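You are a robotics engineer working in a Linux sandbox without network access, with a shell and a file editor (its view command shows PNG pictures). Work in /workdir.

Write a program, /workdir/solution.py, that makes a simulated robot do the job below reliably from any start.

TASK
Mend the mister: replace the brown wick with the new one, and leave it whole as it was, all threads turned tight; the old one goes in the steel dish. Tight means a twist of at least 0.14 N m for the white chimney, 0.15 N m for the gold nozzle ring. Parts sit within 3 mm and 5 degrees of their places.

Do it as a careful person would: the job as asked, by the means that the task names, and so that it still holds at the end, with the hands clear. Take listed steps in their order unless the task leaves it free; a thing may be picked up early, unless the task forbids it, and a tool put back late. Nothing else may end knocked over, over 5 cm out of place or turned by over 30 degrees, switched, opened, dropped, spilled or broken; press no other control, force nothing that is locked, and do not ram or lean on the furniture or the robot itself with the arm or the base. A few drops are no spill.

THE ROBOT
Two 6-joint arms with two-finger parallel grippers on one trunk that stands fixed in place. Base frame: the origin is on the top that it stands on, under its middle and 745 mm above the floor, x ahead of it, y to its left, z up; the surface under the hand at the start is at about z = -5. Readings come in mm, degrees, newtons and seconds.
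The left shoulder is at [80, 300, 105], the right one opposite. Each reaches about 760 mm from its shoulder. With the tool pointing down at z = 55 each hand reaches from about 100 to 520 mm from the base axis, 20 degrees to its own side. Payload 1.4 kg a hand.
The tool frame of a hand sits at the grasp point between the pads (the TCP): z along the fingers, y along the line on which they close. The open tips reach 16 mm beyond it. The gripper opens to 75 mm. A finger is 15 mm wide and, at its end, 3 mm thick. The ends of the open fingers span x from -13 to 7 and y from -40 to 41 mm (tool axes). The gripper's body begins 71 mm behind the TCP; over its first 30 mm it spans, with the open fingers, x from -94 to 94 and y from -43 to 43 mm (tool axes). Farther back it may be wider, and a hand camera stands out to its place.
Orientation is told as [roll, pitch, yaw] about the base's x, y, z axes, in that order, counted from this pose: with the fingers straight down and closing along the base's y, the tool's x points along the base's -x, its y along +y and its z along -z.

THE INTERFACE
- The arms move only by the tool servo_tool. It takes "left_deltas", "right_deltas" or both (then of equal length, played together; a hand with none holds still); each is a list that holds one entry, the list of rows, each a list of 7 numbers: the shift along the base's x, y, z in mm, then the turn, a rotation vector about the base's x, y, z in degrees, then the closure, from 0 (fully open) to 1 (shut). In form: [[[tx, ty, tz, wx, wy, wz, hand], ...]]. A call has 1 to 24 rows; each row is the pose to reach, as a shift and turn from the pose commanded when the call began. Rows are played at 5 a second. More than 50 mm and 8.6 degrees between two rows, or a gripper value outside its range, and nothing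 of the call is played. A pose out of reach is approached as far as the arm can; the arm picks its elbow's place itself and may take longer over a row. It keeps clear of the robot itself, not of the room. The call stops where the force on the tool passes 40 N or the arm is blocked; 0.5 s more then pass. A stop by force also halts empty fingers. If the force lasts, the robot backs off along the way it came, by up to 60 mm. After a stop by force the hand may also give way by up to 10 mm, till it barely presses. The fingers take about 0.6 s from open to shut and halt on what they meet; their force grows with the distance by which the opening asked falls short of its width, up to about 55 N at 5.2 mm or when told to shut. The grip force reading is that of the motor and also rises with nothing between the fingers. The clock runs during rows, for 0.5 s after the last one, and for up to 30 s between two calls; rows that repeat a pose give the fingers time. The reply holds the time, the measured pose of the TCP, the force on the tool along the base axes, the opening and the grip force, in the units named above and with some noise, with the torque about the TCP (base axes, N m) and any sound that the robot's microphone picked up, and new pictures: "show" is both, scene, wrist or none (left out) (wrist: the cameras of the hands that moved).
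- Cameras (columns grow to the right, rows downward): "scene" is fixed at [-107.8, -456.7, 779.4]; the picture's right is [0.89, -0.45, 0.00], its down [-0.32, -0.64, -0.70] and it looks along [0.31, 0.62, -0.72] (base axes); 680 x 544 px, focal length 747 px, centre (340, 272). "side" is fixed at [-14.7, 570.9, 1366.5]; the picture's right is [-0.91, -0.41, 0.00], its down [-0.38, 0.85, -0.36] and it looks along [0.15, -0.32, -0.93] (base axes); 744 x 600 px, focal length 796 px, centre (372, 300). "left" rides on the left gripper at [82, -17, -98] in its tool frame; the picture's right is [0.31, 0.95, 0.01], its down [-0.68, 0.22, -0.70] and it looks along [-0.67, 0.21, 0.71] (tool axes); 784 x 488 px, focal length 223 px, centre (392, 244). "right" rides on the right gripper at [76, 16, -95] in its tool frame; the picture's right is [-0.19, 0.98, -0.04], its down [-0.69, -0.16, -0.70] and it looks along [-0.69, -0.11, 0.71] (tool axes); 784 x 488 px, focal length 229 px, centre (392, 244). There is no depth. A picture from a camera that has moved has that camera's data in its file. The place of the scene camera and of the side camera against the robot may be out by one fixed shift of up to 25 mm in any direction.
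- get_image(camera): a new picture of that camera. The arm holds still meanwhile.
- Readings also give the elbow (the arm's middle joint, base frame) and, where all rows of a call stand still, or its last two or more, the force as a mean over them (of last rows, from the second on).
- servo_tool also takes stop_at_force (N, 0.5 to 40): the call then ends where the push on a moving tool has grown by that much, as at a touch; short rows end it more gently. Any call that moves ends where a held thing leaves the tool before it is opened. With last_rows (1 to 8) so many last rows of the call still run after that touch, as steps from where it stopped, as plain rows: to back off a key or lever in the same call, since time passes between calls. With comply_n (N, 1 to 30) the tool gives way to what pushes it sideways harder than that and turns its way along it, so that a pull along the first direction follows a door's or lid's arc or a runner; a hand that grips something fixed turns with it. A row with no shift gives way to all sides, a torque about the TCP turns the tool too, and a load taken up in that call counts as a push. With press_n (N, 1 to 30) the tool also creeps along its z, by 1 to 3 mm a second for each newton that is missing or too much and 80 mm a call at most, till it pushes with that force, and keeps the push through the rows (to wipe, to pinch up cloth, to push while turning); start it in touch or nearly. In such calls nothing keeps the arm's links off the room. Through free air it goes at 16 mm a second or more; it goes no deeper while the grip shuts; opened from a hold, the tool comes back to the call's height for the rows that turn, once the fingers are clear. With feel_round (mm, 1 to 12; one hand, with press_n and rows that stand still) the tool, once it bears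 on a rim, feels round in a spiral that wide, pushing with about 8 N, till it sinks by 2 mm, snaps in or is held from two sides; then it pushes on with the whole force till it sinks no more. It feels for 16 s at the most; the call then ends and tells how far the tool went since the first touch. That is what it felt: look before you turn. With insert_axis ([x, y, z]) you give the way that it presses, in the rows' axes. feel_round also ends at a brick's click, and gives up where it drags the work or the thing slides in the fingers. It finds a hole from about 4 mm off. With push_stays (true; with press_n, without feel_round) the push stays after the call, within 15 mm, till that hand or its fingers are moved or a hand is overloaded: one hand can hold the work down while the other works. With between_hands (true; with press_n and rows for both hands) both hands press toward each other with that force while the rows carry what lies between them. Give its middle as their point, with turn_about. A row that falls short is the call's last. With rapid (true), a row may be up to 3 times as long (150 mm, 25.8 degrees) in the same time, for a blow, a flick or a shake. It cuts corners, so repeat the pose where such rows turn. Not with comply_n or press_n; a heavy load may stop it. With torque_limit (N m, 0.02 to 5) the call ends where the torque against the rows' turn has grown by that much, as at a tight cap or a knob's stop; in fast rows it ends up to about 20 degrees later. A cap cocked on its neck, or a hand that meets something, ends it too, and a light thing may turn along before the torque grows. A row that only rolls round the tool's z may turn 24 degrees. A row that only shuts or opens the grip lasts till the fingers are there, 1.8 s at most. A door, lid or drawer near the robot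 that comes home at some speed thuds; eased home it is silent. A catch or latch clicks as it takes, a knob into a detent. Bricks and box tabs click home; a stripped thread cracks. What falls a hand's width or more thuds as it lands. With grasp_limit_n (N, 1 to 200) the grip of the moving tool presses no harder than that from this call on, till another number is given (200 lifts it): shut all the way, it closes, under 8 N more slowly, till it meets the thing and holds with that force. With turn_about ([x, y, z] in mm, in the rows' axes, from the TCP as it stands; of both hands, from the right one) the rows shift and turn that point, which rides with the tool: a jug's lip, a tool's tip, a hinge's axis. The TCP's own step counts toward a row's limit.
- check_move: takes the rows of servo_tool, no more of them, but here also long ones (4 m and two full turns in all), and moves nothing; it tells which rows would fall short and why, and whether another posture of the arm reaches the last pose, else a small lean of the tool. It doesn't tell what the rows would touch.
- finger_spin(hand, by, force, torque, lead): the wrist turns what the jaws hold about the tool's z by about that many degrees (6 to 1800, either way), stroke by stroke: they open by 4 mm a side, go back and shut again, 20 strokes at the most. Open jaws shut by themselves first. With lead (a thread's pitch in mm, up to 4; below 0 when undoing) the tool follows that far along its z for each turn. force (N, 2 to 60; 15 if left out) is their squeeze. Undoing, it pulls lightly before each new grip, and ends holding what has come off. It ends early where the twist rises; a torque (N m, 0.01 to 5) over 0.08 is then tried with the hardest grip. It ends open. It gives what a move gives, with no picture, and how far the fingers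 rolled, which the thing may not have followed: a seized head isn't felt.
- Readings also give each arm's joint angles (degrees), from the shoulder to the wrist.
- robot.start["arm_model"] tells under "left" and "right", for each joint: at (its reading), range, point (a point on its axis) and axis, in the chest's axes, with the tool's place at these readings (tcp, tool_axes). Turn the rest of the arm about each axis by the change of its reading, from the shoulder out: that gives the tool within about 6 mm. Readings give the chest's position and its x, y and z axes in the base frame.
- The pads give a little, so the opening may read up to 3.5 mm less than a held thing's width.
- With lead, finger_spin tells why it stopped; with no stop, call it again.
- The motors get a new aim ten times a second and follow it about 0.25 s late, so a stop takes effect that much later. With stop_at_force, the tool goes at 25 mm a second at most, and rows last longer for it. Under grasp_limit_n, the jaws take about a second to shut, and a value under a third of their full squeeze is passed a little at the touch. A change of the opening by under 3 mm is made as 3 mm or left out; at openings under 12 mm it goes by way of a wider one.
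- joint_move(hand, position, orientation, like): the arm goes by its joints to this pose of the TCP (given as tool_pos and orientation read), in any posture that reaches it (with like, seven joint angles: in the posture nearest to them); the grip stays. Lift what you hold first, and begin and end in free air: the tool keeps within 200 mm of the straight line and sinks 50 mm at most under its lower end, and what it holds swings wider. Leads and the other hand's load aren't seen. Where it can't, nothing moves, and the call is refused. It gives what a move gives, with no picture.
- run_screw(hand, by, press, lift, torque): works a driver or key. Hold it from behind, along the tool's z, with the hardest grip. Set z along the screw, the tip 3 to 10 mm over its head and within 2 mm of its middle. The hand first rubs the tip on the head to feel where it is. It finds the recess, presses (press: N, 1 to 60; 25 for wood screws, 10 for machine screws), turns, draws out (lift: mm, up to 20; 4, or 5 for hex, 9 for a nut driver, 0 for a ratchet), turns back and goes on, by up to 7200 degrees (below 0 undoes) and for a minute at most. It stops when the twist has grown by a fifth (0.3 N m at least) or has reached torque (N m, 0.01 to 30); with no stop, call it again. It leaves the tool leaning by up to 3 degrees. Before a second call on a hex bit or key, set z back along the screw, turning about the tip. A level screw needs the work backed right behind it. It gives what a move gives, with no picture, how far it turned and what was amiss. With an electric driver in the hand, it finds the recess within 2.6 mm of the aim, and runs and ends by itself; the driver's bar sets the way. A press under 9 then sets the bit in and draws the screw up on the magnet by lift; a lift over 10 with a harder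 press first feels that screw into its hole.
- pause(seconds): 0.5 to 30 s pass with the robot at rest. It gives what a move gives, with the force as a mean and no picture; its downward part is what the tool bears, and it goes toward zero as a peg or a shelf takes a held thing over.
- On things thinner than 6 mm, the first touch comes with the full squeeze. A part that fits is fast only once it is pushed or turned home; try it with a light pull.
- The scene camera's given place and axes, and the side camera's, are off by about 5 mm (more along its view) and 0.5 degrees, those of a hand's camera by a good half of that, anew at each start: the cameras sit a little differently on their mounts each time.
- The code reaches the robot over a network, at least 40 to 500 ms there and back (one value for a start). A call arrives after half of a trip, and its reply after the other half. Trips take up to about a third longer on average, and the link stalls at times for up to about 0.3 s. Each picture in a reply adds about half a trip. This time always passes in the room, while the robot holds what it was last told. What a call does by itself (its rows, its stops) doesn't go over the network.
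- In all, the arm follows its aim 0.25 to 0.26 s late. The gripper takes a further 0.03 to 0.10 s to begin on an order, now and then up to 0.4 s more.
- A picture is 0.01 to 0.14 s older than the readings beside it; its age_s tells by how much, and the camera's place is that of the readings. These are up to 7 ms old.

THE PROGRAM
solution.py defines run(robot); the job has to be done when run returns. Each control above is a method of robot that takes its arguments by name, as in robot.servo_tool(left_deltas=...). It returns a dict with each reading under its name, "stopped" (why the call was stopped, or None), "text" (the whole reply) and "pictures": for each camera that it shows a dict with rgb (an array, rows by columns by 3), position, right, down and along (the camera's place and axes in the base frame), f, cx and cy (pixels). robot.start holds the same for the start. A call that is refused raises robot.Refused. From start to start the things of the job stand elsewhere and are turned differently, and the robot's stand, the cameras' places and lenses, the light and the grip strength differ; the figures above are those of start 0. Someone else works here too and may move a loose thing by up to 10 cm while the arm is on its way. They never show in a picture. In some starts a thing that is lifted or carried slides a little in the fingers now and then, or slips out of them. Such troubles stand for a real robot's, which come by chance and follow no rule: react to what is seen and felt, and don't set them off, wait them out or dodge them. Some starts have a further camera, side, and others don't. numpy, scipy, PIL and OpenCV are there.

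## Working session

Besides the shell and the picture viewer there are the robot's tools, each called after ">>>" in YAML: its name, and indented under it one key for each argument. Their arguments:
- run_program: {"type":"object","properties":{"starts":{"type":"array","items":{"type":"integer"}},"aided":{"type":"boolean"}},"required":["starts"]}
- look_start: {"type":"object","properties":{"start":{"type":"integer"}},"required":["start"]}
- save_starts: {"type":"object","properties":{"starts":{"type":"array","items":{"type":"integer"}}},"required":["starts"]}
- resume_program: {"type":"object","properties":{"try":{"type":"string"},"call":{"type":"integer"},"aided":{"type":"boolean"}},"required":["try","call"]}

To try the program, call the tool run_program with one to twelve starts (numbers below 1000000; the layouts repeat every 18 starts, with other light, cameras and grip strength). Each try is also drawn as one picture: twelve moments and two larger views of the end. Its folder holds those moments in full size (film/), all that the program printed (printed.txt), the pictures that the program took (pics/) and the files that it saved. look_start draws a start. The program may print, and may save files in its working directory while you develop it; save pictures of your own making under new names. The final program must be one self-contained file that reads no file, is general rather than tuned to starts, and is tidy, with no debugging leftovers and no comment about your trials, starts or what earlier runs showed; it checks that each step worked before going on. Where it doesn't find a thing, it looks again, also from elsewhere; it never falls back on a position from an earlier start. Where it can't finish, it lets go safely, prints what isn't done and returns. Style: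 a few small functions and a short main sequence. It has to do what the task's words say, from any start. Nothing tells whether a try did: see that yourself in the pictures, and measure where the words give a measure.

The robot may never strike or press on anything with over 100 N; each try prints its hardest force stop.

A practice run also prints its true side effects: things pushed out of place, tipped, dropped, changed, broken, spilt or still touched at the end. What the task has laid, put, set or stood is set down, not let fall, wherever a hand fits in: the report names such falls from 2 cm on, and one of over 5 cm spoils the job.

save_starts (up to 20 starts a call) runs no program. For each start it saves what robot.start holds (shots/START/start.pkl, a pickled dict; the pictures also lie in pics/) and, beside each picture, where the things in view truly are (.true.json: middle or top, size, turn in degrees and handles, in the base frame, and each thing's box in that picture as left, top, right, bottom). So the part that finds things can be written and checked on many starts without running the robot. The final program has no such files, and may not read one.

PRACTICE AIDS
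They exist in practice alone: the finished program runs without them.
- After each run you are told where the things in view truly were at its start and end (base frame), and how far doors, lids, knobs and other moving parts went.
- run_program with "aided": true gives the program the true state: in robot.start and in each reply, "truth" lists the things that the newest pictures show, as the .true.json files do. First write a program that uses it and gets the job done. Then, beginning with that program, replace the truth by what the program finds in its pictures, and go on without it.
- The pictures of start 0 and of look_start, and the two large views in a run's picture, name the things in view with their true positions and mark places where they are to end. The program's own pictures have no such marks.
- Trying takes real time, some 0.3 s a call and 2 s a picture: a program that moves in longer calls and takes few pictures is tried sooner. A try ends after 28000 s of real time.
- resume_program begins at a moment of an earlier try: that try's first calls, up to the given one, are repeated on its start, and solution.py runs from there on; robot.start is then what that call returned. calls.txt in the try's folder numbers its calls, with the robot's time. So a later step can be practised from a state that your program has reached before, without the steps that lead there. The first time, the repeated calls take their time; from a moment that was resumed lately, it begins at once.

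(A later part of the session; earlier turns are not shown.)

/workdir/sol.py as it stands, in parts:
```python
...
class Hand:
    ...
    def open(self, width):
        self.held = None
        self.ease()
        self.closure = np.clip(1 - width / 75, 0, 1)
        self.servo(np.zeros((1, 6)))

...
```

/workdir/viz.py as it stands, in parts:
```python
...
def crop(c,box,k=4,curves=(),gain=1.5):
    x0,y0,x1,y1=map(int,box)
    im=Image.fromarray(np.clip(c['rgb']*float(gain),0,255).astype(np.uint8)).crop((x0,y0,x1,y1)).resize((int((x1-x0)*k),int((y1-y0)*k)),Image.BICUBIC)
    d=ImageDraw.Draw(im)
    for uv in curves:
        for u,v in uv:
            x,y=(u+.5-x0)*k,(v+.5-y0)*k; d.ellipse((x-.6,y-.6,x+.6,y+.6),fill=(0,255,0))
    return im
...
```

```bash
cd /workdir && cat src/f_find.py
```

```text
# ---------------------------------------------------------------- finding things on the table

# The leaflet's larger drawings: place on its face (across, up), radius, darkness, warmth.
DRAWINGS = np.array([[-149, 195, 42, 1, -1], [-50, 175, 30, 0.35, -0.3], [51, 177, 30, 0.35, -0.3],
                     [152, 172, 26, 0.35, -0.3], [-157, 32, 24, 0.35, -0.3], [-154, 80, 26, 0.8, 1.5],
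                     [-55, 52, 22, 0.3, 0.5], [47, 84, 38, 0.8, 1.5], [47, 32, 30, 1, -1], [149, 68, 45, 0.8, 1.5]])


def leaflet_scores(view, places, yaw):
    """How well the print shows in a picture with the leaflet at each place."""
    spots = grid(np.linspace(-190, 190, 13), np.linspace(18, 265, 9))
    ink = np.clip((DRAWINGS[:, 2] - cdist(spots, DRAWINGS[:, :2])) / 24 + 0.5, 0, 1) @ DRAWINGS[:, 3:]
    turn = rot(UP * yaw)
    face = np.c_[spots[:, 0], 0.45 * spots[:, 1] - 96, 0.89 * spots[:, 1]] @ turn.T
    facing = unit(view.eye - places - face.mean(0)) @ turn @ [0, -0.89, 0.45] > 0.15
    colour, seen = view.read(view.colours, view.project(places[facing, None] + face))
    weight = seen[..., None] / np.maximum(seen.sum(1), 1)[:, None, None]
    a, b = (x - (x * weight).sum(1, keepdims=True) for x in (colour, ink))
    ab, aa, bb = ((x * y * weight).sum((1, 2)) for x, y in ((a, b), (a, a), (b, b)))
    scores = np.zeros(len(places))
    scores[facing] = ab / np.sqrt((aa + 0.02) * (bb + 0.05)) * np.sqrt(seen.mean(1))
    return scores


def find_leaflet(views, table, near=None):
    """The leaflet's foot centre and yaw, with a score from 0 up."""
    def best(places, yaws):
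        places = np.c_[places, np.full(len(places), table)]
        scores = np.array([np.linalg.norm([np.maximum(leaflet_scores(v, places, yaw), 0) ** 1.5 for v in views], axis=0)
                           for yaw in yaws])
        i, j = np.unravel_index(scores.argmax(), scores.shape)
        return scores[i, j] ** (2 / 3), places[j], yaws[i]

    place, yaw = near or best(grid(np.arange(-500, 800, 24), np.arange(-700, 700, 24)), np.arange(0, 360, 10))[1:]
    return best(place[:2] + grid(*[np.arange(-48, 49, 6)] * 2), yaw + np.arange(-12, 13, 3))


def warm_spots(view, z, radius):
    """Places on level z that are warmer in colour than their surroundings, the clearest first."""
    top = view.overhead(z)
    warmth, seen = top.tone[..., 0] - top.tone[..., 2], np.float32(top.hidden == 0)
    far = np.linalg.norm(grid(*[np.arange(-40, 41) * CELL] * 2), axis=1).reshape(81, 81) / radius
    means = []
    for zone in (far < 0.8, (far > 1.5) & (far < 2)):
        total, share = (cv2.filter2D(x, -1, np.float32(zone / zone.sum())) for x in (warmth * seen, seen))
        means.append((total / np.maximum(share, 0.01), share))
    score = (means[0][0] - means[1][0]) * np.minimum(1.5 * means[0][1], 1) * (means[1][1] > 0.2)
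    v, u = np.nonzero((score == cv2.dilate(score, np.ones((25, 25)))) & (score > 0.12))
    return sorted(zip(score[v, u], top.ground(np.c_[u, v], z)), key=lambda spot: -spot[0])


def edgy_spots(view, z):
    """Places on level z where edges crowd, each with its score."""
    top = view.overhead(z)
    score = cv2.GaussianBlur(length(top.edge_map(0.8)) * (top.hidden == 0), (0, 0), 3.5)
    v, u = np.nonzero((score == cv2.dilate(score, np.ones((17, 17)))) & (score > 0.3))
    return list(zip(score[v, u], top.ground(np.c_[u, v], z)))


def find_dish(view, table):
    """The rounded rectangle that fits best on the level of the dish's rim: (score, dish)."""
    top = view.overhead(table + DISH_RIM - 2, 0.41)
    field = np.float32(top.edge_map(1.2) * (top.hidden == 0)[..., None])
    cells = grid(*[np.arange(-36, 37) * CELL] * 2, [0])[:, [1, 0, 2]] * [1, -1, 1]
    found = []
    for size, yaw in product(grid((138, 150, 162), (102, 117)), range(0, 180, 9)):
        gap = Dish(0 * UP, yaw, size).beyond(cells).reshape(73, 73) / CELL
        gy, gx = np.gradient(gap)
        rim = np.exp(-gap ** 2)
        kernel = np.dstack([gx * gx - gy * gy, 2 * gx * gy]) * rim[..., None]
        score = sum(cv2.filter2D(field[..., i], -1, np.float32(kernel[..., i] / rim.sum())) for i in (0, 1))
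        _, peak, _, where = cv2.minMaxLoc(score)
        agree = (cv2.getRectSubPix(field[..., 0], (73, 73), where) * kernel[..., 0]
                 + cv2.getRectSubPix(field[..., 1], (73, 73), where) * kernel[..., 1])
        side = ((bearing(cells @ rot(UP * yaw) / [*size, 1]) + 405) // 90 % 4).astype(int)
        weakest = (np.bincount(side, agree.ravel()) / np.bincount(side, rim.ravel())).min()
        found.append((0.6 * peak + 0.4 * weakest, Dish(top.ground(where, table + DISH_RIM - 2), yaw, size)))
    return max(found, key=lambda f: f[0])


def in_front(view, hand, name):
    """The bodies that may hide a thing."""
    things = hand.room.things
    return [body for key, body in things.items() if key != name and STAND not in body.shapes
            and rod_distance(body.middle, view.eye, things[name].middle) < 130] + ([hand.load] if hand.held else [])


def fit_thing(view, hand, name, radius=0, unsure_top=False, least=FOUND):
    """Update the place of a thing from a picture, if it shows there; returns how far it moved."""
    thing = hand.room.things[name]
    guess, others = thing, in_front(view, hand, name)
    if unsure_top:
        guess, others = thing.rest, others + [thing.part.shifted(2 * UP)]
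    upright = abs(thing.axis[2]) > 0.999
    slack = (5, 5, 2 if upright and name != "stand" else 5)
    share, body = locate(view, guess, slack, 1.0 if upright else 4.0, others, radius=radius)
    if share > least:
        height = thing.shapes[-1].foot if upright else thing.shapes[-1].top
        hand.room.things[name] = settled(thing.placed(height, body.at(height), thing.axis if upright else body.axis))
        return length(body.at(height) - thing.at(height))


# ---------------------------------------------------------------- exploring the table

def hide_robot(view, hand, own=True):
    """Mark the robot as hidden in a picture, which is that hand's own or a fixed camera's."""
    for each in (hand, hand.other):
        view.hide_balls(each.balls(each.q[None])[0, :8 if own and each is hand else None])
        view.hide(each.arm.base + FOOT_PLATE * grid([-1, 1], [-1, 1], [0, 1]))
        view.hide_balls([[*(each.arm.base + 55 * UP), 50]])
    view.hide_balls([[0, 0, 15, 62], *np.c_[np.linspace(*TRUNK[1][:2], 20), np.full(20, 29)]])
    return view


def without_known(view, room, skip=()):
    """A copy of a picture in which the things found so far are hidden."""
    view = copy(view)
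    view.hidden = view.hidden.copy()
    if room.leaflet:
        view.hide(room.leaflet[0] + LEAFLET @ room.leaflet[1].T, 8)
    for name, body in room.things.items():
        if name not in skip:
            circle = body.scale * heading(np.arange(0, 360, 30)) @ swing(UP, body.axis).T
            view.hide(np.vstack([body.at(z) + (r + 4) * circle for shape in body.shapes for r, z in shape.drums.T]))
    return view


def look_round(hand, views, targets=None, distance=360):
    """Yields the pictures at hand, then, one by one, new ones of the targets or of the table all round."""
    yield list(views)
    used, ways = [], np.sign(-hand.arm.base[1]) * np.array([0, 70, -70, 140, -140, 35, -35, 180, 105, -105])
    for target in hand.arm.base / 2 + [120, 0, 0] + 330 * heading(ways) if targets is None else targets:
        views.append(hide_robot(hand.look_at(target, 120, distance, used), hand))
        yield views[-1:]


def search(name, batches, propose, confirm):
    """Try the places that the pictures suggest for a thing, taking more pictures till one is confirmed."""
    spots, tried = [], []
    for batch in batches:
        spots += sum(map(propose, batch), [])
        for _ in range(2):
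            spots = [spot for spot in spots if all(length(spot[1] - place) > 50 for place in tried[-4:])]
            if spots:
                scores, places = (np.array(x) for x in zip(*spots))
                tried.append(places[((cdist(places, places) < 60) @ scores ** 3 + scores ** 3).argmax()])
                if confirm(tried[-1]):
                    return
    raise Failed(f"the {name} was not found")


def mister_spots(view):
    fits = [locate(view, Body(STACK, spot * [1, 1, 0] - 5 * UP, UP, scale), (10, 10, 8), 0.7, radius=20)
            for _, spot in warm_spots(view, 75, 52)[:3] for scale in (1.03, 1.11)]
    return [(share, body.origin) for share, body in fits if share > 0.5]


def fit_offsets(hand, looks, known, doubt):
    """Joint offsets, and the mister's place and scale, that agree best with looks at it from several postures."""
    motors = np.array([motor for motor, _ in looks])
    rays = np.array([(body.middle - hand.camera) / body.scale for _, body in looks])
    axes = np.array([body.axis for _, body in looks])

    def misfit(x):
        p, turn = hand.arm.chain(motors + x[:6])[:2]
        middles = p + np.einsum("nij,nj->ni", turn, hand.camera + x[9] * rays)
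        leans = np.degrees(np.einsum("nij,nj->ni", turn, axes)[:, :2])
        middle = replace(known, origin=x[6:9], scale=x[9]).middle
        return np.r_[(middles - middle).ravel(), 1.3 * leans.ravel(), x[:6] / 2.5,
                     (x[6:] - [*known.origin, known.scale]) / doubt]

    x = least_squares(misfit, np.r_[hand.offset, known.origin, known.scale], loss="soft_l1", f_scale=2).x
    return x[:6], replace(known, origin=x[6:9], scale=x[9]), np.abs(misfit(x)[:3 * len(looks)]).max()


def calibrate(hand, doubt):
    """Learn a hand's joint offsets from looks at the mister. Returns the pictures, or None if it is not there."""
    things, looks, views, used = hand.room.things, [], [], []
    known = things["mister"]
    for attempt in range(12):
        view = hand.look_at(things["mister"].middle, 70, 180 if looks else 280, used, ["mister"])
        slack = 12 if len(looks) < 2 else 5
        for radius in (20, 130):
            share, body = locate(view, things["mister"], (slack,) * 3, slack / 3, radius=radius)
            if share > FOUND:
                break
        else:
            if attempt > 1 and not looks:
                return None
            continue
        views.append(hide_robot(view, hand))
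        looks.append((hand.motors, hand.in_tool(body)))
        offset, mister, misfit = fit_offsets(hand, looks, known, doubt)
        if misfit > 8 or length(mister.origin - known.origin) > 70:
            looks, known = looks[-1:], replace(known, origin=np.r_[body.origin[:2], known.origin[2]])
            offset, mister, misfit = fit_offsets(hand, looks, known, doubt)
        hand.correct(offset)
        things["mister"], hand.room.floor = mister, min(hand.room.floor, 100)
        if len(looks) == 6:
            return views


def call_in(hand):
    """Raise the second hand and bring its frame into line with the first's."""
    things = hand.room.things
    if hand.home is None:
        hand.rise()
        known = things["mister"]
        if not calibrate(hand, (25, 25, 6, 0.004)):
            raise Failed(f"the {hand.side} hand does not see the mister")
        if length(known.origin - things["mister"].origin) < 35:
            hand.arm.shift, things["mister"] = known.origin - things["mister"].origin, known
            hand.correct(hand.offset)
    return hand


def place_leaflet(room, views, near=None):
    score, foot, yaw = find_leaflet(views, room.table, near)
    if score > 0.52:
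        room.leaflet = foot, rot(UP * yaw)
    return score > 0.52


def meet_mister(hand, views, place):
    room = hand.room
    room.things["mister"] = Body(STACK, np.r_[place[:2], room.table], UP, 1.07)
    room.air.add(place, 170)
    looks = calibrate(hand, (25, 25, 4, 0.06))
    if not looks:
        del room.things["mister"]
        return False
    room.table = room.things["mister"].origin[2]
    room.cover(room.things["mister"].origin, 100, 170)
    foot, axes = room.leaflet
    looks.append(hide_robot(hand.look_at(foot + axes @ [0, -30, 130], 170, 380, []), hand))
    for view in looks:
        hand.place_camera(view)
    place_leaflet(room, looks, (foot, bearing(axes[:, 0])))
    room.cover(room.leaflet[0] + LEAFLET @ room.leaflet[1].T, -10, 0)
    views += looks
    return True


def plate_spots(view, room):
    return [spot for spot in warm_spots(without_known(view, room, ["stand"]), room.table + 10, 42) if spot[0] > 0.17]


def meet_stand(hand, place):
    """The stand is confirmed by its wooden plate and by the wick on it, seen in one place from two sides."""
    room, things, used, seen = hand.room, hand.room.things, [], []
    stand = Body((STAND, WICK), place, UP, things["mister"].scale)
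    things["stand"] = stand.placed(STAND.foot, np.r_[place[:2], room.table])
    for attempt in range(6):
        view = hide_robot(hand.look_at(things["stand"].at(45), 50, 190, used, ["stand"]), hand)
        plates = [spot for _, spot in plate_spots(view, room) if length(spot - place) < 150]
        if attempt and not plates and not seen:
            break
        for plate in plates[:1]:
            things["stand"] = stand.placed(STAND.foot, np.r_[plate[:2], room.table])
            if fit_thing(view, hand, "stand", 30) is not None:
                if any(length(things["stand"].origin - old) < 9 for old in seen):
                    room.cover(plate, 60, 110)
                    return True
                seen.append(things["stand"].origin)
    del things["stand"]
    return False


def dish_spots(view, room):
    score, dish = find_dish(without_known(view, room), room.table)
    return [(score, dish.centre)] if score > 0.25 else []


def fit_dish(view, hand, place):
    """Update the dish from a picture that shows its whole rim near a place, or most of it just there."""
    room = hand.room
    view = without_known(hide_robot(view, hand), room)
    if hand.held:
        view.hide_balls(hand.load.balls())
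    score, dish = find_dish(view, room.table)
    if score < 0.28 or length(dish.centre - place) > (160 if score > 0.48 else 30):
        return False
    room.dish = dish
    room.cover(dish.centre, 90, 120)
    return True


def meet_dish(hand, place, looks=2):
    used = []
    return any(fit_dish(hand.look_at(place, 80 + 20 * i, 260 + 30 * i, used), hand, place) for i in range(looks))


def seek(name, hand, views, spots, meet):
    """Search the table with one hand and, if that fails, with the other."""
    def search_with(seeker, known):
        search(name, look_round(seeker, known), lambda view: spots(view, hand.room), lambda spot: meet(seeker, spot))

    try:
        search_with(hand, views)
    except Failed:
        hand.rise()
        search_with(call_in(hand.other), [])
        hand.other.rise()


def explore(robot, hands):
    """Find the leaflet, the mister, the stand and the dish; returns the hand nearest to the mister."""
    room, pictures = hands[0].room, robot.start["pictures"]
    views = [hide_robot(View(pictures[name]), hands[0], False) for name in pictures if name not in ("left", "right")]
    place = max(sum(map(mister_spots, views), [(0, hands[0].p)]), key=lambda spot: spot[0])[1]
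    views += [hide_robot(hand.view(pictures[hand.side]), hand) for hand in hands]
    hand = min(hands, key=lambda hand: length(hand.arm.base - place))
    hand.rise()
    if not any(place_leaflet(room, views) for _ in look_round(hand, views)):
        raise Failed("the leaflet, which the arms have to keep clear of, was not found")
    room.floor = 165
    search("mister", look_round(hand, views), lambda view: mister_spots(without_known(view, room)),
           lambda spot: meet_mister(hand, views, spot))
    seek("stand", hand, views, plate_spots, meet_stand)
    seek("dish", hand, views, dish_spots, meet_dish)
    room.floor = room.table
    return hand


# ---------------------------------------------------------------- finding things again

def resting_poses(room, shape, place):
    """The ways in which a loose part may rest at a place: flat or askew, on the table or on the mister."""
    mister = room.things["mister"]
    near = length((place - mister.origin)[:2]) < 80 + shape.radius
    levels = np.arange(room.table + 3, min(mister.top[2], 90) if near else room.table + 4, 24 * mister.scale)
    for lean in shape.rests + (24, 47, 70):
        for way in range(0, 360, 360 if lean in (0, 180) else 30 if lean < (30 if shape.radius < 5 else 90) else 15):
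            part = Body((shape,), place, UP, mister.scale).pointed(leaning(lean, way))
            for level in levels:
                yield part.shifted((level - part.lowest) * UP)


def settled(part):
    """The part set to a lean at which it rests on the table, if it is near one."""
    lean = angle(UP, part.axis)
    rest = min(part.shapes[-1].rests, key=lambda rest: abs(rest - lean))
    return part.pointed(leaning(rest, bearing(part.axis))) if abs(rest - lean) < 7 else part


def wrong_way_round(view, head):
    """Whether the light disc on the mist head's top is missing there, or shows at its foot."""
    facing = head.axis @ unit(view.eye - head.middle)
    disc = (head.top if facing > 0 else head.foot) + 5 * heading(np.arange(0, 360, 45)) @ swing(UP, head.axis).T
    bulk = head.balls()[0, :3] + 8 * unit(square(1))
    tones = [view.read(view.tone, view.project(points))[0].mean(1) for points in (disc, bulk)]
    return abs(facing) > 0.25 and (np.median(tones[0]) - np.percentile(tones[1], 25) > 0.25) != (facing > 0)


def fit_loose(view, room, guess):
    """Fit a loose part near a guess: (score, part), the score 0 if it cannot be the part."""
    others = [body for body in room.things.values()
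              if STAND not in body.shapes and length(body.middle - guess.middle) < 200]
    share, part = locate(view, guess, [4 + guess.shapes[0].radius / 10] * 3, 5, others)
    in_sight = view.read(view.hidden, view.project(view.outline(part, others)[0]))[1].sum()
    likely = (share > 0.62 and in_sight > 0.6 * len(view.outline(part)[0]) and view.off_colour(part) < 1
              and room.distance(part.middle, room.things) > -8
              and not (HEAD in part.shapes and wrong_way_round(view, part)))
    return likely * (share - 0.08 * (settled(part) is part)), part


def loose_fits(view, room, shape, place, n):
    """Up to n fits of a loose part within some centimetres of a place."""
    shifts = 2.5 * square(16)
    gaps = room.distance(np.r_[place[:2], room.table + 10] + shifts, ["mister", "stand"])
    shifts = shifts[gaps > shape.radius / 4 - 8]
    poses = resting_poses(room, shape, place) if len(shifts) else []
    guesses = likeliest([slide(view, pose, shifts, [room.things["mister"]]) for pose in poses], n)
    return [fit for fit in (fit_loose(view, room, guess) for guess in guesses) if fit[0]]


def meet_part(hand, shape, place):
    """A loose part is confirmed by its outline, seen in one pose from two sides."""
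    room, used, seen = hand.room, [], []
    for attempt in range(4):
        view = hide_robot(hand.look_at(place, 45, 130 + shape.radius, used), hand)
        again = [(score + before, part) for before, old in seen for score, part in [fit_loose(view, room, old)]
                 if score + before > 1.5 and length(part.middle - old.middle) < 11 and angle(part.axis, old.axis) < 12]
        if again:
            room.things[shape.name] = settled(likeliest(again, 1)[0])
            return True
        seen += loose_fits(view, room, shape, place, 8)
        if seen:
            place = likeliest(seen, 1)[0].middle
        elif attempt:
            break
    return False


def find_loose(hand, shape, place):
    """Search for a part round a place: on the table, and on what stands there."""
    room, place = hand.room, np.r_[place[:2], hand.room.table]
    targets = place + np.vstack([0 * UP, 0 * UP, 170 * heading(np.arange(0, 720, 144)), 0 * UP])

    def propose(view):
        spots = edgy_spots(without_known(view, room, ["stand"]), room.table + 8)
        spots += [(0.6, room.things["mister"].origin + 55 * heading(way)) for way in (45, 135, 225, 315)]
        spots = [(score * np.exp(-length(spot - place) / 400), spot)
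                 for score, spot in spots if room.top.depth(spot) > -80]
        return [(score, part.middle)
                for spot in likeliest(spots, 9) for score, part in loose_fits(view, room, shape, spot, 3)]

    with room.keeping_above(shape.top - shape.foot + 10):
        search(shape.name, look_round(hand, [], targets, 270), propose, lambda spot: meet_part(hand, shape, spot))


def look_for(hand, name, distances):
    """Update the place of a thing that may have been moved, with a look from each distance till it shows."""
    used = []
    views = (hand.look_at(hand.room.things[name].middle, 60, distance, used, [name]) for distance in distances)
    return any(fit_thing(view, hand, name, radius, least=least) is not None
               for view in views for radius, least in ((20, 0.7), (130, FOUND), (20, FOUND)))


def find_again(hand, name):
    """Find a thing that may have been moved or knocked over."""
    things = hand.room.things
    thing = things[name]
    if name == "mister":
        if not look_for(hand, name, (200, 260, 300, 260, 330)):
            raise Failed("the mister is not to be seen")
    elif name == "stand":
        if not meet_stand(hand, thing.origin):
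            things[name] = thing.rest
            find_loose(hand, WICK, thing.middle)
    elif not look_for(hand, name, (200, 260)):
        find_loose(hand, things.pop(name).shapes[0], thing.middle)


def survey(hand):
    """Look from above at the tall parts on the table, which the hands pass closely; returns whether one has moved."""
    room, moved = hand.room, False
    for name in sorted(room.things.keys() & {COVER.name, CHIMNEY.name}):
        before = room.things[name]
        with room.keeping_above(90), suppress(NoWay):
            look_for(hand, name, (270, 310, 310))
        if length(room.things[name].middle - before.middle) > 15:
            moved = True
        else:
            room.things[name] = before
    return moved
```

```bash
cd /workdir && cat > t10.py <<'E'
import sys
from PIL import Image,ImageDraw
run=sys.argv[1]; ids=sys.argv[2:]
import glob
W,H,C=392,300,4
M=Image.new('RGB',(W*C,H*(-(-len(ids)//C))))
for i,k in enumerate(ids):
    f=glob.glob(f'runs/{run}/pics/{k}_*.png')[0]
    im=Image.open(f).convert('RGB').crop((230,110,492,310)).resize((W,H),Image.LANCZOS).point(lambda x:min(255,int(x*1.4)))
    ImageDraw.Draw(im).text((2,2),k,fill='yellow'); M.paste(im,(i%C*W,i//C*H))
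M.save('m1.png')
E
python3 t10.py 046_start199 136 145 149 152 156 160 168 618 622 624 634 637 652 657 672 679; sed -n 134,172p runs/046_start199/calls.txt | cut -c1-200
```

```text
134 299.4 s servo_tool
135 304.9 s servo_tool
136 306.3 s servo_tool
137 307.4 s check_move
138 312.8 s servo_tool
139 313.0 s get_image
140 316.2 s servo_tool
141 317.3 s servo_tool
142 318.4 s servo_tool
143 319.8 s servo_tool
144 321.1 s servo_tool
145 322.3 s servo_tool
146 323.4 s servo_tool
147 325.2 s servo_tool
148 325.9 s check_move
149 327.8 s servo_tool
150 328.1 s get_image
151 329.5 s servo_tool
152 329.9 s check_move
153 334.1 s servo_tool
154 334.3 s get_image
155 336.7 s servo_tool
156 337.7 s servo_tool
157 338.9 s servo_tool
158 342.4 s servo_tool
159 343.5 s servo_tool
160 343.8 s get_image
161 345.2 s servo_tool
162 346.3 s servo_tool
163 348.2 s servo_tool
164 349.5 s servo_tool
165 355.0 s servo_tool
166 356.2 s servo_tool
167 357.3 s servo_tool
168 359.3 s servo_tool
169 360.5 s servo_tool
170 366.0 s servo_tool
171 367.4 s servo_tool
172 367.7 s get_image
```

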